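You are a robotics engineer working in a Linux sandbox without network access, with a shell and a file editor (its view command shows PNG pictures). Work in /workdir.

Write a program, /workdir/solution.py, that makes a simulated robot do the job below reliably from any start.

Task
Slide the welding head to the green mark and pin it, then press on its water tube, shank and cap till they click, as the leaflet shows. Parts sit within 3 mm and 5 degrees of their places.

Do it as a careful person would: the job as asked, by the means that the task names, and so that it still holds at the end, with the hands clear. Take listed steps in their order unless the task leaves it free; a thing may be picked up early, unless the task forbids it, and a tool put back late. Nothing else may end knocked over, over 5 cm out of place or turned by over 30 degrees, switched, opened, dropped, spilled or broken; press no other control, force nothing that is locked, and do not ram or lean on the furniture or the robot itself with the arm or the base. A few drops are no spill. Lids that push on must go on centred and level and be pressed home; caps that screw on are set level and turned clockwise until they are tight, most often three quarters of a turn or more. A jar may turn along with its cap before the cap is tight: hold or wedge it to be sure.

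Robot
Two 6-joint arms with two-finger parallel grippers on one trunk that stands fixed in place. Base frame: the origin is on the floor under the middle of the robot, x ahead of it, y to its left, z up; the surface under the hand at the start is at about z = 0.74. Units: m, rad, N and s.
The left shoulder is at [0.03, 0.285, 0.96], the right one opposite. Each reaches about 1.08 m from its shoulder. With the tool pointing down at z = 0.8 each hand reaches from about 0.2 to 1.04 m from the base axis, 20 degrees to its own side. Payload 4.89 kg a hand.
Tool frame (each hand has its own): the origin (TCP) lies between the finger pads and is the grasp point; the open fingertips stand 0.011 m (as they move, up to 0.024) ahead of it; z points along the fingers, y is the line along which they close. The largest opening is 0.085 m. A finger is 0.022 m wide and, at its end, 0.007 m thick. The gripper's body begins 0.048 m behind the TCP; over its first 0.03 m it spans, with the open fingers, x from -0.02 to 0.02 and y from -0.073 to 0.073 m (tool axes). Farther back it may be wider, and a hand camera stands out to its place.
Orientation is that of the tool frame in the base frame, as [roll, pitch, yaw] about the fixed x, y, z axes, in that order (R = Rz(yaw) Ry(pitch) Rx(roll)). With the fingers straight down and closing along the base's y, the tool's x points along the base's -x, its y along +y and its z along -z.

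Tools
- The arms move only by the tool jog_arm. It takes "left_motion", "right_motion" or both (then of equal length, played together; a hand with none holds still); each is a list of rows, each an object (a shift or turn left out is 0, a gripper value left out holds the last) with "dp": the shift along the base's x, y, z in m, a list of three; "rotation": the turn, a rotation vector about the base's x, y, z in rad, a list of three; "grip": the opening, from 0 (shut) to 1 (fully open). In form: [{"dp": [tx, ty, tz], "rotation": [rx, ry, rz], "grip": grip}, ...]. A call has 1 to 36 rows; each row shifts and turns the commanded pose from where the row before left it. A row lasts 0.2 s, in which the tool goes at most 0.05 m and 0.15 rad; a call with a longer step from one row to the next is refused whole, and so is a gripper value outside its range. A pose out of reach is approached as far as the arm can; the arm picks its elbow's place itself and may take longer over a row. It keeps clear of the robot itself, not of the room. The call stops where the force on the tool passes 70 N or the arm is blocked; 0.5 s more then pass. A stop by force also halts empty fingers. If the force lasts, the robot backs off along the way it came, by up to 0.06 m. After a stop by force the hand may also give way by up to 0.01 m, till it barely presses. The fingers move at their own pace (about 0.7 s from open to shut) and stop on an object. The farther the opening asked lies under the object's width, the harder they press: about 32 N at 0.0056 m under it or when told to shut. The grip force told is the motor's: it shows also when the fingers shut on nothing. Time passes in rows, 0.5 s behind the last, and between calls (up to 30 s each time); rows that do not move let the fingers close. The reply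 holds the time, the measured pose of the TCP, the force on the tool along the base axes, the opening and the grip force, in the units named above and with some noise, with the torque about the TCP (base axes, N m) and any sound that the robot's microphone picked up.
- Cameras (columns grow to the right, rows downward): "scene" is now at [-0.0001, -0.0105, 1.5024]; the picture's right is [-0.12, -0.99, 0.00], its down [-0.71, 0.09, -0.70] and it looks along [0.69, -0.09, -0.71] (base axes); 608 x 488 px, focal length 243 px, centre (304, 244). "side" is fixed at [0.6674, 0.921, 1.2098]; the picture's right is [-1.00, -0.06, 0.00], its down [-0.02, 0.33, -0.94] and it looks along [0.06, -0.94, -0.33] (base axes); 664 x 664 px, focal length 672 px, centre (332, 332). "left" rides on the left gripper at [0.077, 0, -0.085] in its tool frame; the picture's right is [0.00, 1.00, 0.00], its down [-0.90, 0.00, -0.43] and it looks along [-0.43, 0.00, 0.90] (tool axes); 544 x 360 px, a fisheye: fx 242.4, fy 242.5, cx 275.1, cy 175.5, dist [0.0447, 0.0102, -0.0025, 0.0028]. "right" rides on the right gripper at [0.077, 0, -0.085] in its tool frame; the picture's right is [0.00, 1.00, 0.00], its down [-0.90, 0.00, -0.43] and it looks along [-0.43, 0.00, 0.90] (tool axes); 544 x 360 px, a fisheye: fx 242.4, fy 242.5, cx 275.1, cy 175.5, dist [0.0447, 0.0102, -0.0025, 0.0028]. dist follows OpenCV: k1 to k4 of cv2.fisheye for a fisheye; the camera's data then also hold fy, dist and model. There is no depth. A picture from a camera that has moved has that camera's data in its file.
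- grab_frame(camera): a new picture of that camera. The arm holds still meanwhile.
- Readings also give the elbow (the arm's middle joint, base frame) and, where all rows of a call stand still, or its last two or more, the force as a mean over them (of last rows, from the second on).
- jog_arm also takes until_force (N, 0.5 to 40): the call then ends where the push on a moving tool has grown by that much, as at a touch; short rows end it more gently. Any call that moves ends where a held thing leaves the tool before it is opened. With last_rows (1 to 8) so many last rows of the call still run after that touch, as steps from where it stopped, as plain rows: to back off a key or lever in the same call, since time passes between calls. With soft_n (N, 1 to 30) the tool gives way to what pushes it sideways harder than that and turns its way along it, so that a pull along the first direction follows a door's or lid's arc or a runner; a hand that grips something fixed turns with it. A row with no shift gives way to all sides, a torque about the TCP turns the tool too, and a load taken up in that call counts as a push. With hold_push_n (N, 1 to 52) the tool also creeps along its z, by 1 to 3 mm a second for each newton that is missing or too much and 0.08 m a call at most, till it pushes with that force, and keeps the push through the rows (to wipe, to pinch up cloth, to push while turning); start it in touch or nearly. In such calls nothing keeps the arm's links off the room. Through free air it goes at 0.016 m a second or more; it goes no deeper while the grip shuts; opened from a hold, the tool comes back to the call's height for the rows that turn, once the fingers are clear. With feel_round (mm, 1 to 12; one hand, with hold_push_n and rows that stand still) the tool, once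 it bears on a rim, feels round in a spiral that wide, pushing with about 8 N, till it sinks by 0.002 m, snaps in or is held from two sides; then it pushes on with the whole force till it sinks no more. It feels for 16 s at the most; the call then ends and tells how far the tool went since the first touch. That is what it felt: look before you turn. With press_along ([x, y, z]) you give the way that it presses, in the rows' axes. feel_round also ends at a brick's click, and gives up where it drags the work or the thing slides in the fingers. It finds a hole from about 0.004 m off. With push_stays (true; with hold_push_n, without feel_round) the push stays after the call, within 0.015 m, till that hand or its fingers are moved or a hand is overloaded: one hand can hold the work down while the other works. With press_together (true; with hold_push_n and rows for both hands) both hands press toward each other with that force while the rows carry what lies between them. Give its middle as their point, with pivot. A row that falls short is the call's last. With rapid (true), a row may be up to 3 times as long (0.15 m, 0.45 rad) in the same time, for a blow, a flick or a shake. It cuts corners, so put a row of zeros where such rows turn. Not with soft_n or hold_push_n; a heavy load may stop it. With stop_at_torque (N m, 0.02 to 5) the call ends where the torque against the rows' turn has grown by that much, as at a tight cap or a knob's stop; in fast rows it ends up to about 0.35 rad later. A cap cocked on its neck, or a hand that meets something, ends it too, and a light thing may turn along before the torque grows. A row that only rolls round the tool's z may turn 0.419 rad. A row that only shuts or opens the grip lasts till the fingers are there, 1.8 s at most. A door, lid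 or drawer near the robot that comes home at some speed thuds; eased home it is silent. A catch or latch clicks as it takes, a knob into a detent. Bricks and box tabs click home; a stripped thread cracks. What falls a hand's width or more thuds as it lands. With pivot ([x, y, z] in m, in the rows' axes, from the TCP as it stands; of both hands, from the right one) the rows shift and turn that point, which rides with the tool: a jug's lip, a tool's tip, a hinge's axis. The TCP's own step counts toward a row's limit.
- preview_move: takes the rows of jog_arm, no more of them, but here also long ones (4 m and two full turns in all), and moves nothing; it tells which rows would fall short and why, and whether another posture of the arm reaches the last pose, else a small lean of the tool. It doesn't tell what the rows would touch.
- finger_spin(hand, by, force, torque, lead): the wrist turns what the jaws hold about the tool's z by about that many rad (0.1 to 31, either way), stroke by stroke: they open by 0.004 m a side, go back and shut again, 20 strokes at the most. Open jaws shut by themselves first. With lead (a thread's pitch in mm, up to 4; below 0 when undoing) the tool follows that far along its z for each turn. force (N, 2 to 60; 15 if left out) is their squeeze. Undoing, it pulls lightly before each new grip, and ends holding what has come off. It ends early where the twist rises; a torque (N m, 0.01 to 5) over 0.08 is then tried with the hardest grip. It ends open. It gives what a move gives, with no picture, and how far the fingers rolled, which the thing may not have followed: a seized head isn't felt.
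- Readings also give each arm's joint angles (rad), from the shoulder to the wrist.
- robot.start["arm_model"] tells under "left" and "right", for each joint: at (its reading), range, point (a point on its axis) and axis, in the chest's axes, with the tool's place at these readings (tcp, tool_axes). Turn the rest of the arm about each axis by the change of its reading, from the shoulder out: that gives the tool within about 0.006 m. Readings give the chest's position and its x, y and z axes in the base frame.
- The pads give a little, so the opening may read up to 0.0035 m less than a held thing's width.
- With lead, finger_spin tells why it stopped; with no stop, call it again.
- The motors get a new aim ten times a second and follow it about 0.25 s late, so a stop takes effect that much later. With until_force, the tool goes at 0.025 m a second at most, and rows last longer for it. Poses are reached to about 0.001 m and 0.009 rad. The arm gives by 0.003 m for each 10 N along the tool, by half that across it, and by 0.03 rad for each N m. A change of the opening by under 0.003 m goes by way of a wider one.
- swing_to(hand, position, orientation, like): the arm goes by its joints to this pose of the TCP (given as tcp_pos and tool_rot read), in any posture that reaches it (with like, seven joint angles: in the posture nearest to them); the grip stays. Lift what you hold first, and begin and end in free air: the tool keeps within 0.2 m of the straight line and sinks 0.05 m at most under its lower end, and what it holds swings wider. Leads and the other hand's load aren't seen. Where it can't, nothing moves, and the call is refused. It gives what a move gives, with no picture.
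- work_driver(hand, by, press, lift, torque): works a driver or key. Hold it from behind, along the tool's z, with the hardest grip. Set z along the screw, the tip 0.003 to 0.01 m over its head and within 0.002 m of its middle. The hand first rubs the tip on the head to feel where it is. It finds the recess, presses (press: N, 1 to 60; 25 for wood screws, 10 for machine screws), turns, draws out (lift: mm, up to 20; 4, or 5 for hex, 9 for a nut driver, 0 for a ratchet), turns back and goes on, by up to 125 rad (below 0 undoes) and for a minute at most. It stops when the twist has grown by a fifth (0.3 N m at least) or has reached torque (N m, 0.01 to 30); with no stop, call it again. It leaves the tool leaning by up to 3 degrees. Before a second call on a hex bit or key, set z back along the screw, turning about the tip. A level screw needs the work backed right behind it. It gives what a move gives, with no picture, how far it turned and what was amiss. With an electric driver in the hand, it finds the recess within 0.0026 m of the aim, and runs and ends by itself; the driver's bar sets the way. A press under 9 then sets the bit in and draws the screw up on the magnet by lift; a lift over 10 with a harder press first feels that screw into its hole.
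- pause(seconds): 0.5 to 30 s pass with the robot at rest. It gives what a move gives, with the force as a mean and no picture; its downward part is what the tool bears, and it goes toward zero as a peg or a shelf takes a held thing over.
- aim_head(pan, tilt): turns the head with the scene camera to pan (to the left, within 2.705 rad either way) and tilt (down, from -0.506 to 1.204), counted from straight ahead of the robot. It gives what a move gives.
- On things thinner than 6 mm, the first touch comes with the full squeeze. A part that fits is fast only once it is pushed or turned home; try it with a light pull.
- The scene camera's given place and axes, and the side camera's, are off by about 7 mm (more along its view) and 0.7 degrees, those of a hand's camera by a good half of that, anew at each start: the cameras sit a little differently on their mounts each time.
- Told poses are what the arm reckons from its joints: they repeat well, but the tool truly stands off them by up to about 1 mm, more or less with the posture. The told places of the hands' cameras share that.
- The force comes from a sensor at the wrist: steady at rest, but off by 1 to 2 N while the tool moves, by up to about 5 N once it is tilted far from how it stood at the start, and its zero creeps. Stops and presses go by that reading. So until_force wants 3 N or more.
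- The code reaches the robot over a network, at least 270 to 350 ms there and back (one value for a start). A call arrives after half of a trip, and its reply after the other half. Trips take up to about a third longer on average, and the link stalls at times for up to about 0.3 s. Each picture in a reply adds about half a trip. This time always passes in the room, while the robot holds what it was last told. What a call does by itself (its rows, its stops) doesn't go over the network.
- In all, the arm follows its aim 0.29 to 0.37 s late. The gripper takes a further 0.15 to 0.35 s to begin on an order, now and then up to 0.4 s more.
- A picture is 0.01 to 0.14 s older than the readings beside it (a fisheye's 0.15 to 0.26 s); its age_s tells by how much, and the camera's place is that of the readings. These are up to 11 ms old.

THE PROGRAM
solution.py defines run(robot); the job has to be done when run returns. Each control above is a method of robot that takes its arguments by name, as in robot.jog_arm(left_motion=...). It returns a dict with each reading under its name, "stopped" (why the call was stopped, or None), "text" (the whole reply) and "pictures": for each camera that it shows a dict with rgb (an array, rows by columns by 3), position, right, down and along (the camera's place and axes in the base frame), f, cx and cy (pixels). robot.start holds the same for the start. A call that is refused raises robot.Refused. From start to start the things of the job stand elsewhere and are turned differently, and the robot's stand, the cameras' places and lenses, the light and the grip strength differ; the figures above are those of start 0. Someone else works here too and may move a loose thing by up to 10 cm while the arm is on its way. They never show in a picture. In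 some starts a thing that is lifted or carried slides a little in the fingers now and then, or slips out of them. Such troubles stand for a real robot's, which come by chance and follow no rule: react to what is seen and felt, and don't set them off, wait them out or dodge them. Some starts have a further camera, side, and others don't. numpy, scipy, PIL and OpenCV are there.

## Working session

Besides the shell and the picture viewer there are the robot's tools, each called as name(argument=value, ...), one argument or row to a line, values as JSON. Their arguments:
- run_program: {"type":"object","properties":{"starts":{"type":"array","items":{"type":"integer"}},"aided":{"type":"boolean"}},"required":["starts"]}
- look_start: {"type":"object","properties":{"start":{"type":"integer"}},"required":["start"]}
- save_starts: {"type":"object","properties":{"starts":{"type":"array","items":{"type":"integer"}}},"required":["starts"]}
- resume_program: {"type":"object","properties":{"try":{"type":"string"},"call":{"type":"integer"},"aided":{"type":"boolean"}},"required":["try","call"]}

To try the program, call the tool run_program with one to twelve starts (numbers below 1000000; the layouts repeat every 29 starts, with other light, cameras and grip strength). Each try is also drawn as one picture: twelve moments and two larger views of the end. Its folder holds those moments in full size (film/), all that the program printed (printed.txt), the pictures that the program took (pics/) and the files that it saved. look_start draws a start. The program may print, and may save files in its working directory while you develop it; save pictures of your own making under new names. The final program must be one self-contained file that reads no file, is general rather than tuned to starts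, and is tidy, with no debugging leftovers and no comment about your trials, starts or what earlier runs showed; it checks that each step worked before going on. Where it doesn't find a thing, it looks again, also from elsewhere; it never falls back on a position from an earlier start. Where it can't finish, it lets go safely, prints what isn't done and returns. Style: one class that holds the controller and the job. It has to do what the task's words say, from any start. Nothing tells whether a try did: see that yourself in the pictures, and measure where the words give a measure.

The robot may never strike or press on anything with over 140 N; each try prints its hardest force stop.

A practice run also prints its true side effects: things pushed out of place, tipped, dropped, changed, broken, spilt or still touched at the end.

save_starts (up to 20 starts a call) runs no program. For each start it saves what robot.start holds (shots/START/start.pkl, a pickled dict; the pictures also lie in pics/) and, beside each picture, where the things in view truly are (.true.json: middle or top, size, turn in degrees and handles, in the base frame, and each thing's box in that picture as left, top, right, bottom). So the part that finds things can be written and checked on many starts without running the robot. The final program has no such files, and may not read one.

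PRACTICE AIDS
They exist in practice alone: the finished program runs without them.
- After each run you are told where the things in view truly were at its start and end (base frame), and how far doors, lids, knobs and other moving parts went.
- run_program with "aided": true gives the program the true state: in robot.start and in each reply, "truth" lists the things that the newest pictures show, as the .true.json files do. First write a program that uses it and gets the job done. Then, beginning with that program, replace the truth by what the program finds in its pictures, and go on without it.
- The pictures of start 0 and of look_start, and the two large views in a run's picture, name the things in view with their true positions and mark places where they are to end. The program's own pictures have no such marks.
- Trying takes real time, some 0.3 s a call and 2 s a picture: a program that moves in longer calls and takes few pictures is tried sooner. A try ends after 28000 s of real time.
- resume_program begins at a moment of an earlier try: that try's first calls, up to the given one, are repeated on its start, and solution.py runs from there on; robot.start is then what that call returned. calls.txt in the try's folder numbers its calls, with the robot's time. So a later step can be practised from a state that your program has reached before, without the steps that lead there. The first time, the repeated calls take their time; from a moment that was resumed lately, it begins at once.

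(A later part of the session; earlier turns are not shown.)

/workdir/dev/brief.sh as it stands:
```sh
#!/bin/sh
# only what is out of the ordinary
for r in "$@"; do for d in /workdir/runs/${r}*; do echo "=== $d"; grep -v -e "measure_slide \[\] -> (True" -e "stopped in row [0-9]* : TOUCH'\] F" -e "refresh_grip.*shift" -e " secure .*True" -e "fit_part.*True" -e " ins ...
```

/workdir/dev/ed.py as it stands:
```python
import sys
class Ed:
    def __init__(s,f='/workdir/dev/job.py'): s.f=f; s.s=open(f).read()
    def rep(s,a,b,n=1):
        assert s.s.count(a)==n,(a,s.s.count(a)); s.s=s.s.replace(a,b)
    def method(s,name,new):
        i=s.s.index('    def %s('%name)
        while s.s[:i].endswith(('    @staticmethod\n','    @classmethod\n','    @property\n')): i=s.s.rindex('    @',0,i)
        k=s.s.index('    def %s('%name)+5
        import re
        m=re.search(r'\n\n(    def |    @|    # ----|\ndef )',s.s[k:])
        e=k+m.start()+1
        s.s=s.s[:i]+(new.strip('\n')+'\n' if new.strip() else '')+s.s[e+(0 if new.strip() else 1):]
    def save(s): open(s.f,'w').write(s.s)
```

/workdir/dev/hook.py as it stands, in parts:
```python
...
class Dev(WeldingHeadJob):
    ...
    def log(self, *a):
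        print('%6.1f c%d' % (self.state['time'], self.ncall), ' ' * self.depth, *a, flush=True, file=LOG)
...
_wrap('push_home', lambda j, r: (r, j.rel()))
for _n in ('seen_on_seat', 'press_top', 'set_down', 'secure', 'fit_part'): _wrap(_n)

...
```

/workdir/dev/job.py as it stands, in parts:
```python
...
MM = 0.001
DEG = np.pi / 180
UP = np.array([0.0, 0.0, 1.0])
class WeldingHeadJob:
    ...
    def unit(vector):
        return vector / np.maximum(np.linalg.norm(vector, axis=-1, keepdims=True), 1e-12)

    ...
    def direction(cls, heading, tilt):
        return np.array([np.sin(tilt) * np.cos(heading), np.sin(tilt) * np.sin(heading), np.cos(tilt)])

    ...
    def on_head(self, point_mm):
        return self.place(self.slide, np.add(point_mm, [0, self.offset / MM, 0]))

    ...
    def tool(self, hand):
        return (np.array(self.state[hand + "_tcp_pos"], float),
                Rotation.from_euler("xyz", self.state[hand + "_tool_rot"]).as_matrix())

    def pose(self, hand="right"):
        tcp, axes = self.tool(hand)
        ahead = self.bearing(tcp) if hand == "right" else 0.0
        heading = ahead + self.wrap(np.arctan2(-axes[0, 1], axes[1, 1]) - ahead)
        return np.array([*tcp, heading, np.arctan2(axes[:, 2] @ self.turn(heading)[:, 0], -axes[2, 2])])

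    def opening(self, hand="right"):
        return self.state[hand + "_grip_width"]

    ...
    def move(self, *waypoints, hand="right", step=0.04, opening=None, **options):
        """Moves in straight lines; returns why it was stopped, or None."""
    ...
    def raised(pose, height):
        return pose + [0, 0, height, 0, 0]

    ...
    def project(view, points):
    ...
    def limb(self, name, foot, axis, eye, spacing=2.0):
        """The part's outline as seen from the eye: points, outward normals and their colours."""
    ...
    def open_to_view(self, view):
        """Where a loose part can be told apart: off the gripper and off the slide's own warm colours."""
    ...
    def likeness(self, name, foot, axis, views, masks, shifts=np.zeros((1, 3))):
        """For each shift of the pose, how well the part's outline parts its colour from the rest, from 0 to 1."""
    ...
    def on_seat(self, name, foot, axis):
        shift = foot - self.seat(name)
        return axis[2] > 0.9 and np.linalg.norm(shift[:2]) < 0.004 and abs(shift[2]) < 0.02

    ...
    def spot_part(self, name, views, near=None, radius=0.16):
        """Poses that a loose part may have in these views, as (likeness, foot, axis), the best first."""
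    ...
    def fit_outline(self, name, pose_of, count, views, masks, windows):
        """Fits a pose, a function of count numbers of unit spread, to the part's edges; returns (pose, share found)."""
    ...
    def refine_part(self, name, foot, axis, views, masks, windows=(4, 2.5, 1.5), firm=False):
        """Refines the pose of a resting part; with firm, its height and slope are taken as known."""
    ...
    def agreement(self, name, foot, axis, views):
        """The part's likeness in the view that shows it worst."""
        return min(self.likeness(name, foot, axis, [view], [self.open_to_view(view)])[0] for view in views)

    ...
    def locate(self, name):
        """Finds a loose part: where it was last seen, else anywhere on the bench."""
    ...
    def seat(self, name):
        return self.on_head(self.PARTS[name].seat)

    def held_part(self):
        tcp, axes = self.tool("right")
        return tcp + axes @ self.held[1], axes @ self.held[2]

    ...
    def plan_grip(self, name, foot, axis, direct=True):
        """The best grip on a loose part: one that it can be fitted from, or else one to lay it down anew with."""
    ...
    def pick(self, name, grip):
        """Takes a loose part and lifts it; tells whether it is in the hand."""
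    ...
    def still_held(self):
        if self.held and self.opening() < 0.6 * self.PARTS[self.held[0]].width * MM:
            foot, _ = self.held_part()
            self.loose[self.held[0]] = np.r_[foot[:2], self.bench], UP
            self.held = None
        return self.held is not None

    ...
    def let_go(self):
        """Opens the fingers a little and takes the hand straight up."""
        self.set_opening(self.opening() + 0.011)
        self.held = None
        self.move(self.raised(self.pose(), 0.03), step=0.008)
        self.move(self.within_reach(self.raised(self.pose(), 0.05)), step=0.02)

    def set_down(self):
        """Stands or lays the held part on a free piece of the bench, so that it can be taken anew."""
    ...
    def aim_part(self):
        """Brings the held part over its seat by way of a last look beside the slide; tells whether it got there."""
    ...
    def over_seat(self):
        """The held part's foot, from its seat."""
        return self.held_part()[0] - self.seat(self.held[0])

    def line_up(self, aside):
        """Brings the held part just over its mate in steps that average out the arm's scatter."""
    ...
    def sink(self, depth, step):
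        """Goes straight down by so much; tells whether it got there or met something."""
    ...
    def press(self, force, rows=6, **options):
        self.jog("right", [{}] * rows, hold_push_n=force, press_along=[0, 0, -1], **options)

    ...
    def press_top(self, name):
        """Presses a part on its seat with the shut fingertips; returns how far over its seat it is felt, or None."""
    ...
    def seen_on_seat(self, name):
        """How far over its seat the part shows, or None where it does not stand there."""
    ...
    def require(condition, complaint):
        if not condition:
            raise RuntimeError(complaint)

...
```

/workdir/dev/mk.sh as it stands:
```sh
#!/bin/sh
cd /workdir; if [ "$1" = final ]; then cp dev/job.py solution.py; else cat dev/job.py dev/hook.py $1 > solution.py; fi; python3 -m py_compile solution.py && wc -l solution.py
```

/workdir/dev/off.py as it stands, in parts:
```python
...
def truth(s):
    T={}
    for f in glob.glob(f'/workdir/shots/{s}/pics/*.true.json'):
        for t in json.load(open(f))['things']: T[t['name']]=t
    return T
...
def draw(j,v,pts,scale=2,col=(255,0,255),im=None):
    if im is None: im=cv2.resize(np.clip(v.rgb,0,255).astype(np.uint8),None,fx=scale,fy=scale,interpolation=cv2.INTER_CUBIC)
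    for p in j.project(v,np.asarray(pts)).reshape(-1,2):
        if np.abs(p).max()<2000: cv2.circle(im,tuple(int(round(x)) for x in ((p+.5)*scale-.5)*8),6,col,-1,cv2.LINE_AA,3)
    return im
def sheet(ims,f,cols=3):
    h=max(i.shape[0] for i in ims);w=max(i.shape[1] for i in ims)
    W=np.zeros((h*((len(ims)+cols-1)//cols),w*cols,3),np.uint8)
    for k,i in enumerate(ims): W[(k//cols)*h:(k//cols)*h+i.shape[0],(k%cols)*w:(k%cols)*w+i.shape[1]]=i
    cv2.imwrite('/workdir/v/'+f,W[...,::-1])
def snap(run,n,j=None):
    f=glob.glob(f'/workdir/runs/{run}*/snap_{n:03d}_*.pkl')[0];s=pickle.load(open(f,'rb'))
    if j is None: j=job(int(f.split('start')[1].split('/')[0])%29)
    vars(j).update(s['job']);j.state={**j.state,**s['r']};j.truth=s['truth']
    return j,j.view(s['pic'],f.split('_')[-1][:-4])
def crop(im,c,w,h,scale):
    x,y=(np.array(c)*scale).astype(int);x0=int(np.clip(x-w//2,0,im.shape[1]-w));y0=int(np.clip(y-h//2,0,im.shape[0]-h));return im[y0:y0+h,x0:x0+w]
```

```bash
cd /workdir; awk '$1>360 && $1<530' runs/019_start23/log.txt | sed -e 's/np.float64//g; s/array//g; s/, cpu [0-9.]*//; s/  */ /g; s/the right tool went since the first touch/went/; s/stopped in row [0-9]* : //; s/it sank and bears again, or is held from two sides/SANK/' | cut -c1-200; echo; awk '$1>690 && $1<790' runs/019_start23/log.txt | sed -e 's/np.float64//g; s/array//g; s/, cpu [0-9.]*//; s/  */ /g; s/the right tool went since the first touch/went/; s/stopped in row [0-9]* : //; s/it sank and bears again, or is held from two sides/SANK/' | cut -c1-200
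```

```text
 365.8 c173 pick ['cap'] -> (True, 0.0155, 21.1, ([ 6.3856, -0. , 28.9033])) (pic 44)
 369.9 c174 . {} ['heard: thud'] F [-0.3, 1.6, -0.5] w 0.0 foot-seat [ 0.3 -94.2 30.1]
 369.9 c174 aim_part [] -> (False, '', ([-0., 20.])) (pic 44)
 369.9 c174 fit_part ['cap'] -> False (pic 44)
 372.1 c175 TRUTH moved copper tip cap [0.685, -0.165, 0.749] -> [0.677, -0.148, 0.749] 117 153.0
 374.6 c178 inspect ['cap'] -> (True, 'cap [ 0.677 -0.148 0.747] t98 err [-0.2 0.1 -2.4] t117 holder [ 0.6395 -0.2029 0.7396 -1.1069]') (pic 46)
 381.4 c182 inspect ['cap'] -> (True, 'cap [ 0.676 -0.148 0.748] t96 err [-0.9 -0.2 -1.2] t117 holder [ 0.6388 -0.2019 0.7396 -1.0606]') (pic 48)
 381.4 c182 plan_grip ['cap'] -> head -126 lean -26 h 4.5 open 28 cost 5.7 (pic 48)
 390.0 c185 refresh_grip ['cap'] -> shift [0.3 1.3 0. ] (pic 49)
 396.2 c187 refresh_grip ['cap'] -> shift [ 0.3 -0.1 0. ] (pic 50)
 402.6 c190 pick ['cap'] -> (True, 0.0166, 20.5, ([11.2362, -0. , 25.4171])) (pic 50)
 409.1 c192 pic 51 true-believed [-1.5 0.1 -0.5] tilt 21 / 0.4
 409.1 c192 measure_slide [] -> (False, [4], ([ 0.765 , 0.0499, 0.7396, -0.0003]), (0.0012)) (pic 51)
 409.1 c192 fit_in_hand [] -> d [ 0.1 0.2 -0. ] lean 0.3 share 0.78 (pic 51)
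 409.1 c192 check_in_hand [] -> (np.True_, ([11.3357, 0.1706, 25.3772]), (70.1), 'true-believed [-1.5 -0.1 -0.4] tilt 21 / 0.2') (pic 51)
 412.0 c193 aim_part [] -> (True, 'foot-seat [-0.1 0.5 29.9]', ([ 0., 70.])) (pic 51)
 419.5 c199 . {'until_force': 4} ['TOUCH'] F [-1.0, 3.3, -0.7] w 0.0166 foot-seat [ 0.2 0. 12.4]
 421.0 c200 . {'until_force': 4} ['TOUCH'] F [-0.1, 3.3, -0.3] w 0.0166 foot-seat [ 0. 0. 12.4]
 426.9 c201 . {'hold_push_n': 8, 'feel_round': 4} ['went: [0.0045, -0.001, -0.0091]', 'SANK'] F [-0.5, 3.4, -0.3] w 0.0166 foot-seat [ 4.6 -0.9 3.1]
 428.6 c202 . {'until_force': 4} ['TOUCH'] F [-0.5, 3.7, -0.9] w 0.0166 foot-seat [ 4.6 -0.9 3.2]
 430.7 c203 . {'hold_push_n': 12} [] F [-3.1, 3.1, 9.2] w 0.0166 foot-seat [ 4. -0.7 0.8]
 437.6 c204 . {'hold_push_n': 8, 'feel_round': 4} ['went: [-0.0003, -0.0011, 0.0008]', 'SANK'] F [-2.1, 4.3, -0.3] w 0.0166 foot-seat [ 3.6 -2.6 1.5]
 439.3 c205 . {'until_force': 4} ['TOUCH'] F [-0.9, 4.0, -0.1] w 0.0166 foot-seat [ 3.4 -2.5 0.9]
 441.4 c206 . {'hold_push_n': 12} [] F [-1.6, 5.8, 10.4] w 0.0166 foot-seat [ 3.6 -2.6 0.1]
 456.3 c207 . {'hold_push_n': 8, 'feel_round': 4} ['went: [0.0009, 0.0054, -0.0004]', 'heard: snap, pop, pop', 'SANK'] F [-0.3, 3.4, -2.2] w 0.0158 foot-seat [ 4.2 0.6 -0.7]
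 458.2 c208 . {'until_force': 4} ['TOUCH'] F [-0.9, 2.8, -1.4] w 0.0158 foot-seat [ 4.1 0.3 -0.7]
 460.3 c209 . {'hold_push_n': 12} ['heard: snap'] F [-3.3, 0.0, 10.5] w 0.0158 foot-seat [ 3.5 -0.6 -1. ]
 467.0 c210 . {'hold_push_n': 8, 'feel_round': 4} ['went: [0.0002, -0.0011, 0.0001]', 'SANK'] F [-1.9, 2.9, -0.7] w 0.0158 foot-seat [ 3.6 -1.7 -0.9]
 468.7 c211 . {'until_force': 4} ['TOUCH'] F [-0.6, 3.2, -1.4] w 0.0158 foot-seat [ 3.6 -1.7 -0.9]
 470.8 c212 . {'hold_push_n': 12} [] F [0.4, 3.0, 10.9] w 0.0158 foot-seat [ 3.6 -1.6 -0.9]
 476.0 c213 . {'hold_push_n': 8, 'feel_round': 4} ['went: [0.0001, 0.0008, 0.0001]', 'SANK'] F [-1.9, 3.1, -1.2] w 0.0158 foot-seat [ 3.6 -0.7 -0.9]
 477.7 c214 . {'until_force': 4} ['TOUCH'] F [-0.5, 3.1, -1.4] w 0.0158 foot-seat [ 3.6 -0.8 -0.9]
 479.8 c215 . {'hold_push_n': 12} [] F [-2.3, 2.9, 12.3] w 0.0158 foot-seat [ 3.7 -0.7 -1. ]
 485.9 c216 . {'hold_push_n': 8, 'feel_round': 4} ['went: [0.0002, -0.0001, 0.0001]', 'SANK'] F [-0.8, 4.9, -1.2] w 0.0158 foot-seat [ 3.6 -1.1 -1. ]
 485.9 c216 push_home [] -> (False, 'foot-seat [ 3.6 -1.1 -1. ]') (pic 51)
 488.2 c217 . {} ['heard: pop'] F [-0.7, 3.1, -2.3] w 0.0158 foot-seat [ 3.9 -1.4 23.9]
 490.6 c219 pic 52 true-believed [-4.1 0.3 0.3] tilt 2 / 0.4
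 490.6 c219 measure_slide [] -> (False, [], ([ 0.765 , 0.0499, 0.7396, -0.0003]), (0.0012)) (pic 52)
 490.6 c219 fit_in_hand [] -> d [-0.6 0. -0.4] lean 0.4 share 0.81 (pic 52)
 490.6 c219 check_in_hand [] -> (np.True_, ([10.7726, 0.1836, 24.928 ]), (70.5), 'true-believed [-4. 0.3 -0.4] tilt 2 / 0.4') (pic 52)
 493.3 c220 aim_part [] -> (True, 'foot-seat [-0.1 -0.1 29.6]', ([-0., 70.])) (pic 52)
 501.0 c226 . {'until_force': 4} ['TOUCH'] F [-0.9, 3.2, -1.0] w 0.0158 foot-seat [-0.3 -0. 10.9]
 502.6 c227 . {'until_force': 4} ['TOUCH'] F [-0.4, 3.0, -1.2] w 0.0158 foot-seat [-0.3 -0.1 10.9]
 508.1 c228 . {'hold_push_n': 8, 'feel_round': 4} ['went: [0.0033, -0.0013, -0.0096]', 'heard: snap', 'SANK'] F [-0.9, 3.7, -2.2] w 0.0155 foot-seat [ 3.7 -1.5 1.3]
 509.8 c229 . {'until_force': 4} ['TOUCH'] F [-0.6, 3.9, -0.9] w 0.0155 foot-seat [ 3.7 -1.5 1.3]
 511.9 c230 . {'hold_push_n': 12} [] F [-0.1, 3.0, 10.4] w 0.0155 foot-seat [ 3.9 -1.4 1.2]
 520.4 c231 . {'hold_push_n': 8, 'feel_round': 4} ['went: [-0.0014, 0.0031, -0.0006]', 'heard: pop', 'SANK'] F [0.8, 2.9, -2.4] w 0.0158 foot-seat [2.2 1.5 0.4]
 522.1 c232 . {'until_force': 4} ['TOUCH'] F [0.3, 3.0, -1.8] w 0.0158 foot-seat [2.1 1.4 0.4]
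 524.2 c233 . {'hold_push_n': 12} ['heard: snap'] F [2.6, -0.9, 10.7] w 0.0155 foot-seat [ 3.2 -0. 0. ]
 528.1 c234 . {'hold_push_n': 8, 'feel_round': 4} ['went: [0.0001, -0.001, 0.0001]', 'SANK'] F [-0.8, 1.0, -1.0] w 0.0155 foot-seat [ 3.2 -0.9 0. ]
 529.9 c235 . {'until_force': 4} ['TOUCH'] F [-0.7, 3.0, -1.4] w 0.0155 foot-seat [ 3.2 -0.7 0.1]

 694.9 c283 inspect ['cap'] -> (True, 'cap [0.443 0.039 0.748] t97 err [ 0.1 -0.3 0.4] t90 holder [ 0.6388 -0.2019 0.7396 -1.0606]') (pic 58)
 694.9 c283 plan_grip ['cap'] -> head -2 lean -47 h 4.5 open 36 cost 0.5 (pic 58)
 701.8 c286 refresh_grip ['cap'] -> shift [-1. 0.1 0. ] (pic 59)
 708.0 c288 refresh_grip ['cap'] -> shift [-0.1 0.6 0. ] (pic 60)
 713.8 c291 pick ['cap'] -> (True, 0.0158, 20.6, ([ 3.182 , 0. , 26.7457])) (pic 60)
 719.0 c293 pic 61 true-believed [-0.3 -0.3 1.4] tilt 6 / 0.5
 719.0 c293 measure_slide [] -> (True, [3, 4, 5], ([ 0.7648, 0.0499, 0.7395, -0.0002]), (0.0003)) (pic 61)
 719.0 c293 fit_in_hand [] -> d [-0.7 0.3 -0.6] lean -0.4 share 0.90 (pic 61)
 719.0 c293 check_in_hand [] -> (np.True_, ([ 2.4625, 0.2802, 26.1836]), (49.6), 'true-believed [-0.3 -0.6 0.5] tilt 6 / 0.4') (pic 61)
 721.8 c294 aim_part [] -> (True, 'foot-seat [-1. 1.1 28.9]', ([-0., 50.])) (pic 61)
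 732.1 c301 . {'until_force': 4} ['heard: snap', 'TOUCH'] F [-0.7, 2.5, 0.2] w 0.0158 foot-seat [-0.5 -0.7 1.6]
 733.8 c302 . {'until_force': 4} ['TOUCH'] F [-0.7, 2.4, -0.1] w 0.0158 foot-seat [-0.4 -0.5 1.5]
 736.2 c303 . {'hold_push_n': 12} ['heard: snap'] F [-1.5, 2.2, 11.6] w 0.0158 foot-seat [ 0.1 -0.6 -0.5]
 751.4 c304 . {'hold_push_n': 8, 'feel_round': 4} ['went: [-0.0014, 0.0035, -0.0024]', 'heard: pop', 'SANK'] F [-1.3, 0.4, 0.1] w 0.0158 foot-seat [-1.8 2.9 -3.1]
 753.2 c305 . {'until_force': 4} ['TOUCH'] F [-1.0, 2.0, -0.5] w 0.0158 foot-seat [-1.6 2.6 -3.1]
 755.3 c306 . {'hold_push_n': 12} [] F [0.4, -1.4, 12.4] w 0.0158 foot-seat [-1.4 2.5 -3.2]
 758.2 c307 . {'hold_push_n': 8, 'feel_round': 4} ['went: [-0.0013, 0.0011, 0.0006]', 'SANK'] F [-0.9, 1.8, 0.1] w 0.0158 foot-seat [-2.9 3.5 -2.6]
 760.0 c308 . {'until_force': 4} ['TOUCH'] F [-0.4, 2.5, 0.3] w 0.0158 foot-seat [-3. 3.3 -2.8]
 762.1 c309 . {'hold_push_n': 12} [] F [0.1, -0.8, 9.0] w 0.0158 foot-seat [-1.6 2.2 -4.1]
 764.7 c310 . {'hold_push_n': 8, 'feel_round': 4} ['went: [0.0002, 0.0009, 0.0001]', 'SANK'] F [-0.9, 1.6, -0.6] w 0.0158 foot-seat [-1.9 3.1 -4.3]
 766.6 c311 . {'until_force': 4} ['TOUCH'] F [-1.2, 2.1, -1.0] w 0.0158 foot-seat [-1.8 2.9 -4.4]
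 768.7 c312 . {'hold_push_n': 12} [] F [-1.2, -1.5, 11.1] w 0.0158 foot-seat [-1. 2.4 -4.3]
 771.1 c313 . {'hold_push_n': 8, 'feel_round': 4} ['went: [-0.0004, 0.0004, -0.0001]', 'SANK'] F [-0.6, 1.5, -1.0] w 0.0155 foot-seat [-1.5 2.7 -4.3]
 773.0 c314 . {'until_force': 4} ['TOUCH'] F [-1.1, 2.3, -1.4] w 0.0155 foot-seat [-1.5 2.4 -4.4]
 775.1 c315 . {'hold_push_n': 12} [] F [-1.4, -0.6, 11.3] w 0.0155 foot-seat [-1. 2.1 -4.5]
 776.5 c316 . {'hold_push_n': 8, 'feel_round': 4} ['went: [0.0002, -0.0009, -0.0001]', 'heard: snap', 'SANK'] F [-1.0, 1.2, -0.9] w 0.0155 foot-seat [-0.9 1.4 -5. ]
 778.4 c317 . {'until_force': 4} ['TOUCH'] F [-1.0, 2.2, -1.3] w 0.0155 foot-seat [-0.9 1.1 -5. ]
 780.5 c318 . {'hold_push_n': 12} [] F [-2.4, -0.6, 12.2] w 0.0155 foot-seat [-0.7 1.2 -4.9]
 786.9 c319 . {'hold_push_n': 8, 'feel_round': 4} ['went: [0.0002, -0.0003, 0.0001]', 'SANK'] F [-2.2, 2.6, -0.4] w 0.0155 foot-seat [-0.7 0.6 -5. ]
 786.9 c319 push_home [] -> (False, 'foot-seat [-0.7 0.6 -5. ]') (pic 61)
 789.5 c320 . {} ['heard: pop'] F [-1.1, 3.3, -1.8] w 0.0155 foot-seat [-0.1 0.7 24.6]
```

```bash
cd /workdir/dev; W=170 ./brief.sh 019_start24 019_start16 | grep -v -e seen_on_seat -e "push_home.*True" -e check_in_hand; grep -h check_in_hand ../runs/019_start{4,7,8,16,24}/log.txt | grep -o "true-believed.*'" | paste - - - - | sed 's/true-believed//g'; grep -h "push_home" ../runs/019_start{4,7,8,16,24}/log.txt | grep -o "\[ *[-0-9].*\]" | paste - - - -; grep -c feel_round ../runs/019_start{4,7,8,16,24}/log.txt
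```

```text
=== /workdir/runs/019_start24
 31.2 c14 survey [] -> pin [ 0.648 -0.181 0.77 ] t1 err [ 0.4 -0.2 -0.6] t0 | tube [ 0.629 -0.144 0.779] t1 err [ 1.1 0.6 -0.6] t0 | shank [ 0.897 -0.244 0.787] t0 err [ 
 64.4 c27 slide_head [] -> 0.0507 (pic 10)
 71.4 c31 plan_grip ['pin'] -> head 72 lean 20 h 39 open 43 cost 0.8 (pic 12)
 127.2 c60 plan_grip ['tube'] -> head 26 lean 20 h 38 open 26 cost 0.2 (pic 18)
 182.9 c88 plan_grip ['shank'] -> head 12 lean 20 h 38 open 44 cost 0.0 (pic 24)
 202.0 c96 . {} ['heard: thud', 'stopped in row 12 : the held thing left the tool'] F [-0.2, 0.0, -0.7] w 0.0 foot-seat [ 97.5 -242.2 85.6]
 202.0 c96 travel [] -> FAILED [ 0.7633 -0.0449 0.949 0.0004 0.3508] at [ 0.8608 -0.1925 0.9486 0.1515 0.351 ] (pic 26)
 202.0 c96 aim_part [] -> (False, '', ([ 9., 20.])) (pic 26)
 202.0 c96 fit_part ['shank'] -> False (pic 26)
 216.7 c104 plan_grip ['shank'] -> head 12 lean 20 h 38 open 44 cost 0.0 (pic 30)
 235.2 c112 . {} ['stopped in row 9 : the held thing left the tool'] F [-0.8, 0.8, -0.5] w 0.0 foot-seat [ 130.8 -296.1 85.2]
 235.2 c112 travel [] -> FAILED [ 0.7628 -0.0449 0.9496 0.0004 0.3464] at [ 0.8937 -0.2463 0.9488 0.199 0.344 ] (pic 32)
 235.2 c112 aim_part [] -> (False, '', ([11., 20.])) (pic 32)
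 235.2 c112 fit_part ['shank'] -> False (pic 32)
 241.6 c116 plan_grip ['shank'] -> head 12 lean 20 h 38 open 44 cost 0.0 (pic 34)
 302.0 c144 plan_grip ['cap'] -> head 19 lean 20 h 4.5 open 36 cost 0.0 (pic 40)
Done: the head is pinned at the mark, and tube, shank and cap have clicked home.
=== /workdir/runs/019_start16
 31.4 c14 survey [] -> pin [ 0.724 -0.276 0.765] t0 err [-1.3 0. 0. ] t0 | tube [ 0.612 -0.24 0.78 ] t0 err [-1. 0.7 -0.2] t0 | shank [ 0.827 -0.058 0.796] t0 err [-1. 0.
 65.6 c27 slide_head [] -> 0.0507 (pic 10)
 72.8 c31 plan_grip ['pin'] -> head 12 lean 20 h 39 open 43 cost 0.4 (pic 12)
 94.2 c39 . {} ['heard: thud', 'stopped in row 14 : the held thing left the tool'] F [0.2, -0.1, 0.6] w 0.0 foot-seat [ -0.9 -51.7 107.7]
 94.2 c39 travel [] -> FAILED [ 0.7396 -0.0964 0.9212 0.7826 0.3489] at [ 0.739 -0.0978 0.9214 0.7871 0.344 ] (pic 14)
 94.2 c39 aim_part [] -> (False, '', ([45., 20.])) (pic 14)
 94.2 c39 fit_part ['pin'] -> False (pic 14)
 110.7 c47 plan_grip ['pin'] -> None (pic 18)
 110.7 c47 plan_grip ['pin'] -> head 98 lean 0 h None open 43 cost 1.2 (pic 18)
 134.9 c56 . {} ['heard: thud', 'stopped in row 17 : the held thing left the tool'] F [0.7, -0.8, -0.6] w 0.0 foot-seat [-258.4 -29.2 112.7]
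 134.9 c56 travel [] -> FAILED [ 0.5135 -0.0481 0.8057 0.6866 0.0333] at [ 0.5134 -0.0492 0.8773 0.6848 0.031 ] (pic 20)
 134.9 c56 set_down [] -> None (pic 20)
 134.9 c56 fit_part ['pin'] -> False (pic 20)
 150.9 c65 plan_grip ['pin'] -> head -108 lean -40 h 39 open 43 cost 1.7 (pic 24)
 179.7 c75 measure_slide [] -> (False, [3], ([ 0.7639, 0.0014, 0.7398, -0.0028]), (-0.0008)) (pic 27)
 214.9 c95 plan_grip ['tube'] -> head 18 lean 20 h 38 open 26 cost 0.3 (pic 30)
 270.3 c124 plan_grip ['shank'] -> head 35 lean 20 h 38 open 44 cost 0.5 (pic 36)
 330.6 c153 plan_grip ['cap'] -> head 3 lean 20 h 4.5 open 36 cost 0.0 (pic 42)
Done: the head is pinned at the mark, and tube, shank and cap have clicked home.
 [ 0.2  0.2 -0.5] tilt 2 / 0.4'	 [0.1 0.4 0.7] tilt 2 / 1.5'	 [0.2 0.1 0.7] tilt 0 / 0.5'	 [0.1 0.1 0.5] tilt 0 / 0.1'
 [-2.1  0.9  0.2] tilt 1 / 0.5'	 [ 0.3  1.1 -0.2] tilt 0 / 0.6'	 [-0.9  0.6 -0.2] tilt 0 / 0.7'	 [-0.7  1.5 -0.4] tilt 0 / 0.3'
 [ 0.6 -1.1 -0.9] tilt 2 / 0.4'	 [ 0.2 -1.2 -0.5] tilt 0 / 0.3'	 [-0.7 -1.4  0. ] tilt 0 / 0.2'	 [-0.4 -1.   0.1] tilt 0 / 0.4'
 [ 0.3 -1.1  0. ] tilt 2 / 0.1'	 [ 1.  -1.2  0. ] tilt 1 / 0.5'	 [ 0.3 -1.1  0.4] tilt 0 / 0.2'	 [-0.1 -0.6  0.2] tilt 2 / 0.3'
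 [-0.8 -0.4  0.8] tilt 1 / 0.3'	 [-0.9 -0.1  1.1] tilt 0 / 0.2'	 [-0.8 -0.3  1. ] tilt 0 / 0.5'	 [-1.  -0.2  0.8] tilt 1 / 0.1'
[-0.1  0.3  0.8]	[ 0.2 -0.8 -0. ]	[ 0.4 -0.  -0. ]	[ 0.8 -0.7  0.5]
[ 0.7 -0.7  0.6]	[-0.7 -0.8  0.6]	[ 0.1 -0.6  1.9]	[ 0.2 -0.6  0.2]
[-0.4  0.8  0.1]	[-0.1 -0.5 -0.4]	[ 0.9 -0.3 -0. ]	[ 0.3 -0.4  0.6]
[ 0.3 -0.3  0.9]	[ 0.1 -0.5 -0.3]	[ 0.6  0.1 -0.8]	[ 0.1 -0.4  0.2]
[ 0.4 -0.2  0.2]	[-0.6 -0.4  0.2]	[ 0.7 -0.2 -0.7]	[ 0.4  0.1 -0.2]
../runs/019_start4/log.txt:0
../runs/019_start7/log.txt:0
../runs/019_start8/log.txt:1
../runs/019_start16/log.txt:0
../runs/019_start24/log.txt:0
```

```bash
cd /workdir/dev; cat > p2.py <<'E'
from ed import Ed
e=Ed()
e.rep('''    # sunk: how much of it does not show once it is there; press: the push that takes it home, in N.
''','''    # sunk: how much of it does not show once it is there; press: the push that takes it home, in N;
    # rests: the tilts, in degrees, at which it can come to rest on a level surface.
''')
e.rep("colour=\"red\", width=23, middle=39, grips=(34, 39),","colour=\"red\", width=23, middle=39, grips=(34, 39), rests=(0, 77, 90, 180),")
e.rep("colour=\"brass\", width=6, middle=34, grips=(38, 46, 54),","colour=\"brass\", width=6, middle=34, grips=(38, 46, 54), rests=(0, 90),")
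e.rep("colour=\"copper\", width=24.5, middle=45, grips=(38, 46, 54),","colour=\"copper\", width=24.5, middle=45, grips=(38, 46, 54), rests=(0, 93),")
e.rep("colour=\"copper\", width=16, middle=9, grips=(4.5, 7),","colour=\"copper\", width=16, middle=9, grips=(4.5, 7), rests=(0, 90, 117),")
e.rep('''        lying = max(row[1] for row in part.outline) * MM * (0.9 if name == "shank" else 1)
        stances = [(UP, middle)] + [(-UP, length - middle)] * (name in ("pin", "cap"))
        stances += [(self.direction(heading, 90 * DEG), lying) for heading in np.arange(0, 360, 15) * DEG]
''','''        stances = [(self.direction(heading * DEG, tilt * DEG), self.rest_height(name, tilt * DEG))
                   for tilt in part.rests for heading in range(0, 360, 15 if 0 < tilt < 180 else 360)]
''')
e.rep('''    def resting_poses(self, name, view, pixel):''','''    def rest_height(self, name, tilt):
        """How high the part's middle is over the surface that it rests on."""
        part = self.PARTS[name]
        return max(radius * (0.9 if colour == "hex" else 1) * np.sin(tilt) - (height - part.middle) * np.cos(tilt)
                   for height, radius, colour in part.outline) * MM

    def resting_poses(self, name, view, pixel):''')
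e.rep('''            slope = self.unit(np.cross(UP, axis)) * (0.3 if firm else 6) * DEG
            pivot, rise, turns = middle, (0.3 if firm else 2) * MM, np.array([UP * 10 * DEG, slope])
''','''            slope = self.unit(np.cross(UP, axis)) * (0.3 if firm else 3) * DEG
            pivot, rise, turns = middle, (0.3 if firm else 1) * MM, np.array([UP * 10 * DEG, slope])
''')
e.rep("if abs(axis[2]) > 0.9:\n            lean = (2.5","if abs(axis[2]) > 0.95:\n            lean = (2.5")
e.method('push_home','''
    def reseat_tube(self):
        """Presses the tube home again with the rim of the held shank, which is about to pass over it."""
        aside = self.over_seat()
        self.line_up(aside + 0.006 * self.tool("right")[1][:, 1])
        self.sink(0.01, 0.001)
        self.press(self.PARTS["tube"].press)
        self.line_up(aside)
        self.sink(self.over_seat()[2] - 0.006, 0.002)

    def push_home(self):
        """Lowers the held part, feeling for the way where it catches on a rim; tells whether it went in."""
        name = self.held[0]
        self.line_up(np.zeros(3))
        due = self.due()
        for feels in range(4):
            if self.over_seat()[2] < 0.008 or self.sink(self.over_seat()[2] - 0.006, 0.002):
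                if name == "shank" and self.due() > 0 and self.still_held():
                    self.reseat_tube()
                    due = self.due()
                if self.still_held():
                    self.sink(0.015, 0.001)
            if not self.still_held():
                return False
            if self.due() < due or self.over_seat()[2] < 0.0065:
                self.press(5 if self.due() < due else self.PARTS[name].press)
                return True
            if feels < 3:
                self.press(8, 5, feel_round=4)
            if not self.still_held():
                return False
        return False
''')
e.method('secure','''
    def secure(self, name):
        """Checks a part on its seat and presses it from above until it is home; else notes what must come off."""
        self.fitted.append(name)
        rise = self.seen_on_seat(name)
        for _ in range(3):
            if rise is not None and (rise > 0.0028 or self.due() > 0):
                rise = self.press_top(name)
        if rise is not None:
            self.loose.pop(name, None)
            if rise <= 0.0028 and self.due() <= 0:
                return
        if name == "cap" and rise is not None:
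            self.require(rise <= 0.0028, "the cap sits cocked on the shank")
            name = "shank"
        self.fitted.remove(name)
        self.loose[name] = (self.seat(name) + UP * (0.05 if rise is None else rise), UP)
''')
e.method('fit_part','''
    def fit_part(self, name):
        """One go at taking a part to its seat."""
        if not self.locate(name):
            self.secure(name)
            self.require(name in self.fitted or self.on_seat(name, *self.loose[name]), f"the {name} was not found")
            return
        grip = self.plan_grip(name, *self.loose[name])
        turn_over = grip is None
        if turn_over:
            grip = self.plan_grip(name, *self.loose[name], direct=False)
            self.require(grip is not None, f"there is no room to take the {name}")
        if not self.pick(name, grip):
            return
        del self.loose[name]
        for _ in range(0 if turn_over else 2):
            if not self.aim_part():
                break
            if self.push_home() or not self.still_held():
                self.let_go()
                self.secure(name)
                return
            self.move(self.raised(self.pose(), self.on_head([0, 0, self.PARTS[name].entry + 15])[2]
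                                  - self.held_part()[0][2]), step=0.005)
        if self.still_held():
            self.set_down()
''')
e.rep('''        self.done.append("head")
        for name in self.PARTS:
            self.require(any(self.fit_part(name) for _ in range(6)), f"the {name} would not go home")
            self.done.append(name)
''','''        self.at_mark = True
        goes = dict.fromkeys(self.PARTS, 0)
        while self.missing():
            name = self.missing()[0]
            goes[name] += 1
            self.require(goes[name] <= 12, f"the {name} would not go home")
            self.fit_part(name)
''')
e.rep('''    def work(self):''','''    def missing(self):
        return [name for name in self.PARTS if name not in self.fitted]

    def work(self):''')
e.rep('''            left = [step for step in ("head", *self.PARTS) if step not in self.done]
''','''            left = ["head"] * (not self.at_mark) + self.missing()
''')
e.rep("        self.done = []\n","        self.at_mark = False\n")
e.save()
E
python3 p2.py
cat > t9.py <<'E'
from off import *
def test(run,ns,name,key):
    vs=[]
    j=None
    for n in ns:
        j,v=snap(run,n,j);vs.append(v)
    t=j.truth[key];place=np.array(t['centre'])
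    print(run,ns,name,t['centre'],t['tilt'],t['yaw'])
    t0=time.time();res=j.spot_part(name,vs,place);ms=[j.open_to_view(v) for v in vs]
    for s,f,a in res:
        c=f+a*j.PARTS[name].outline[-1][0]/2000
        sh=j.fit_outline(name,lambda x:(f+x[:3]*1e-4,a),3,vs,ms,(1.5,))[1]
        print('   %.3f agree %.3f share %.3f'%(s,j.agreement(name,f,a,vs),sh),((c-place)*1000).round(1),'tilt %.0f az %.0f'%(np.arccos(a[2])/DEG,np.arctan2(a[1],a[0])/DEG))
    print('   cpu',time.time()-t0)
    ims=[]
    for v in vs:
        s,f,a=res[0];p=j.limb(name,f,a,v.eye)[0];S=8 if name=='cap' else 5
        ims.append(crop(draw(j,v,p,S,(0,255,255)),j.project(v,p).mean(0),400,400,S))
    return ims
if __name__=='__main__':
    ims=test('019_start23',(47,48),'cap','copper tip cap')+test('019_start23',(57,58),'cap','copper tip cap')+test('019_start16',(17,18),'pin','locking pin')+test('019_start16',(23,24),'pin','locking pin')
    sheet(ims,'a.png',4)
E
python3 t9.py
```

```text
019_start23 (47, 48) cap [0.677, -0.148, 0.749] 117 153.0
   0.993 agree 0.992 share 0.853 [-0.7 -0.1 -0.7] tilt 117 az -121
   0.993 agree 0.992 share 0.865 [-0.7 -0.1 -0.8] tilt 116 az -121
   0.979 agree 0.965 share 0.768 [-1.4 -0.4 -0.7] tilt 92 az -133
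   0.948 agree 0.899 share 0.773 [-1.6 -0.4 -0.5] tilt 92 az -137
   0.944 agree 0.889 share 0.693 [-0.6 -0.1 -1.6] tilt 92 az -123
   0.920 agree 0.920 share 0.642 [ 0.8  2.  -0.6] tilt 90 az 54
   0.845 agree 0.600 share 0.521 [0.7 2.2 0.6] tilt 0 az 154
   0.831 agree 0.691 share 0.604 [0.9 2.4 0.6] tilt 117 az 57
   0.785 agree 0.590 share 0.564 [ 1.4  2.7 -0.3] tilt 116 az 27
   0.764 agree 0.547 share 0.566 [0.3 2.6 0.4] tilt 116 az 23
   cpu 0.7488715648651123
019_start23 (57, 58) cap [0.443, 0.039, 0.748] 90 -92.0
   0.927 agree 0.874 share 0.813 [-0.1 -0.4  0.4] tilt 93 az -4
   0.915 agree 0.853 share 0.813 [-0.2 -0.6  0.1] tilt 91 az -7
   0.912 agree 0.851 share 0.819 [-0.2 -0.7  0.2] tilt 91 az -7
   0.876 agree 0.829 share 0.704 [ 0.2 -0.5  0.2] tilt 113 az 1
   0.847 agree 0.844 share 0.701 [ 0.2 -0.7  0.4] tilt 115 az 10
   0.812 agree 0.731 share 0.568 [-2.2  0.9 -1.8] tilt 89 az -179
   0.762 agree 0.653 share 0.554 [-2.9  0.2 -1. ] tilt 89 az -174
   0.751 agree 0.673 share 0.564 [-2.7  0.1 -0.6] tilt 117 az 178
   0.697 agree 0.627 share 0.515 [-1.3  0.9 -2.2] tilt 91 az 159
   0.551 agree 0.342 share 0.537 [-2.6 -1.7  1.5] tilt 0 az -73
   cpu 0.7792768478393555
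019_start16 (17, 18) pin [0.728, -0.162, 0.752] 90 -15.0
   0.877 agree 0.777 share 0.849 [-1.   0.3  0.1] tilt 91 az 99
   0.876 agree 0.776 share 0.854 [-1.   0.3  0.2] tilt 92 az 99
   0.866 agree 0.763 share 0.835 [-1.2  0.2  0.1] tilt 91 az 98
   0.836 agree 0.822 share 0.773 [ 0.5  1.3 -2.5] tilt 82 az 104
   0.835 agree 0.834 share 0.787 [ 1.   1.6 -3.1] tilt 80 az 106
   0.831 agree 0.828 share 0.772 [ 0.6  1.4 -2.7] tilt 81 az 105
   0.711 agree 0.655 share 0.842 [-2.3 26.7 -4.3] tilt 74 az -92
   0.660 agree 0.593 share 0.830 [-3.8 27.5 -2. ] tilt 88 az -84
   0.655 agree 0.587 share 0.827 [-3.5 27.5 -2.2] tilt 88 az -85
   0.525 agree 0.404 share 0.581 [11.1 15.2  0.1] tilt 78 az -175
   cpu 0.7313361167907715
019_start16 (23, 24) pin [0.591, -0.022, 0.752] 90 163.0
   0.881 agree 0.843 share 0.937 [-0.9 -0.1 -0.8] tilt 90 az -108
   0.880 agree 0.844 share 0.926 [-1.  -0.1 -0.7] tilt 90 az -107
   0.879 agree 0.844 share 0.914 [-1.1 -0.1 -0.8] tilt 89 az -107
   0.817 agree 0.745 share 0.896 [-0.9 -0.5 -1.9] tilt 83 az -108
   0.815 agree 0.741 share 0.894 [-0.9 -0.5 -1.9] tilt 83 az -108
   0.811 agree 0.735 share 0.885 [-1.  -0.5 -1.9] tilt 83 az -108
   0.667 agree 0.475 share 0.695 [ -5.2 -13.3  13. ] tilt 180 az 58
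   0.638 agree 0.630 share 0.888 [ -9.  -25.6  -0.4] tilt 90 az 73
   0.637 agree 0.631 share 0.890 [ -9.  -25.6  -0.4] tilt 90 az 73
   0.626 agree 0.595 share 0.857 [ -8.5 -25.6  -2.8] tilt 79 az 75
   cpu 0.7092299461364746
```

View /workdir/v/a.png

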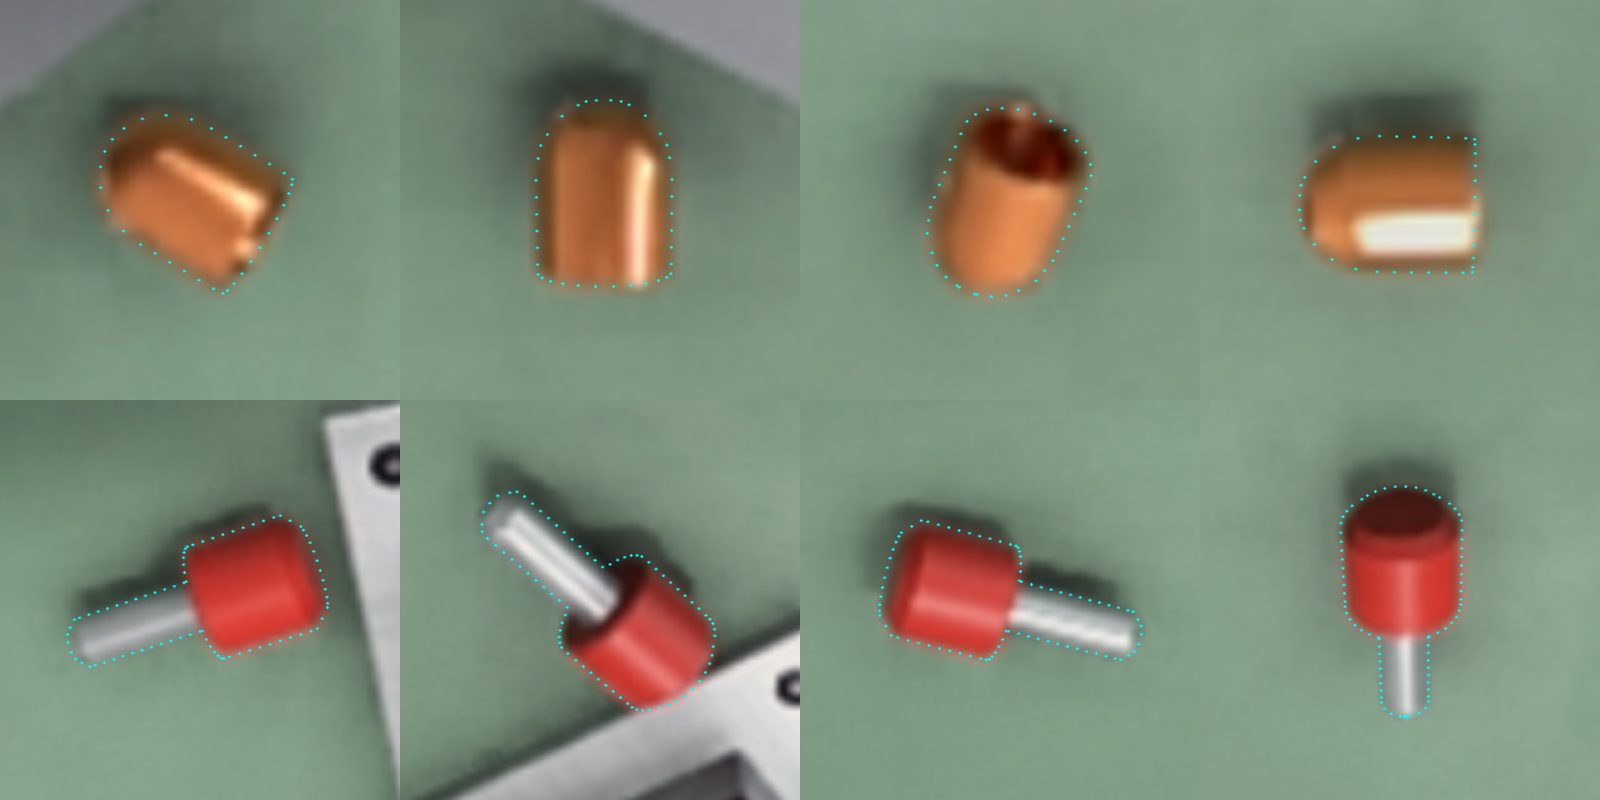

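```bash
cd /workdir/dev; cat > p3.py <<'E'
from ed import Ed
e=Ed()
e.rep("rests=(0, 77, 90, 180)","rests=(0, 90, 180)")
e.rep('''            foot, axis = self.refine_part(name, foot, axis, views, masks)
            score = self.likeness(name, foot, axis, views, masks)[0]
''','''            (foot, axis), share = self.refine_part(name, foot, axis, views, masks)
            score = self.likeness(name, foot, axis, views, masks)[0] + 0.4 * (share - 0.8)
''')
e.rep("return self.fit_outline(name, pose_of, 5, views, masks, windows)[0]","return self.fit_outline(name, pose_of, 5, views, masks, windows)")
e.rep('''Refines the pose of a resting part; with firm, its height and slope are taken as known.''','''Refines a resting part's pose; with firm, its height and slope count as known: (pose, share of edges found).''')
e.rep("foot, axis = self.refine_part(name, *self.loose[name], [view], [self.open_to_view(view)], firm=True)","(foot, axis), _ = self.refine_part(name, *self.loose[name], [view], [self.open_to_view(view)], firm=True)")
e.save()
E
python3 p3.py; python3 t9.py | grep -A2 019
cat > sab.py <<'E'


_rng = np.random.default_rng()
_left = {'pin': 1, 'tube': 1, 'shank': 1, 'cap': 2}
_jog = WeldingHeadJob.jog
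def _sabotaged(self, hand, rows, **o):
    if hand == 'right' and self.held and not o and len(rows) > 8 and _left[self.held[0]] > 0 and _rng.random() < 0.85:
        _left[self.held[0]] -= 1
        k = int(_rng.integers(1, len(rows) - 3))
        rows = [dict(r) for r in rows]
        rows[k]['grip'] = (self.opening() + 0.004) / 0.085
        rows[k + 3]['grip'] = 0
        self.log('SABOTAGE', self.held[0], 'row', k, 'of', len(rows))
    return _jog(self, hand, rows, **o)
Dev.jog = _sabotaged
E
sed -i "s/for _n in ('seen_on_seat', 'press_top', 'set_down', 'secure', 'fit_part'): _wrap(_n)/for _n in ('seen_on_seat', 'press_top', 'set_down', 'reseat_tube'): _wrap(_n)\n_wrap('fit_part', lambda j, r, n: n in j.fitted or 'no')/" hook.py; ./mk.sh dev/sab.py
```

```text
019_start23 (47, 48) cap [0.677, -0.148, 0.749] 117 153.0
   1.021 agree 0.992 share 0.865 [-0.7 -0.1 -0.8] tilt 116 az -121
   1.015 agree 0.992 share 0.853 [-0.7 -0.1 -0.7] tilt 117 az -121
--
019_start23 (57, 58) cap [0.443, 0.039, 0.748] 90 -92.0
   0.935 agree 0.874 share 0.813 [-0.1 -0.4  0.4] tilt 93 az -4
   0.920 agree 0.851 share 0.819 [-0.2 -0.7  0.2] tilt 91 az -7
--
019_start16 (17, 18) pin [0.728, -0.162, 0.752] 90 -15.0
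   0.900 agree 0.776 share 0.854 [-1.   0.3  0.2] tilt 92 az 99
   0.899 agree 0.777 share 0.849 [-1.   0.3  0.1] tilt 91 az 99
--
019_start16 (23, 24) pin [0.591, -0.022, 0.752] 90 163.0
   0.929 agree 0.843 share 0.937 [-0.9 -0.1 -0.8] tilt 90 az -108
   0.925 agree 0.844 share 0.926 [-1.  -0.1 -0.7] tilt 90 az -107
1616 solution.py
```

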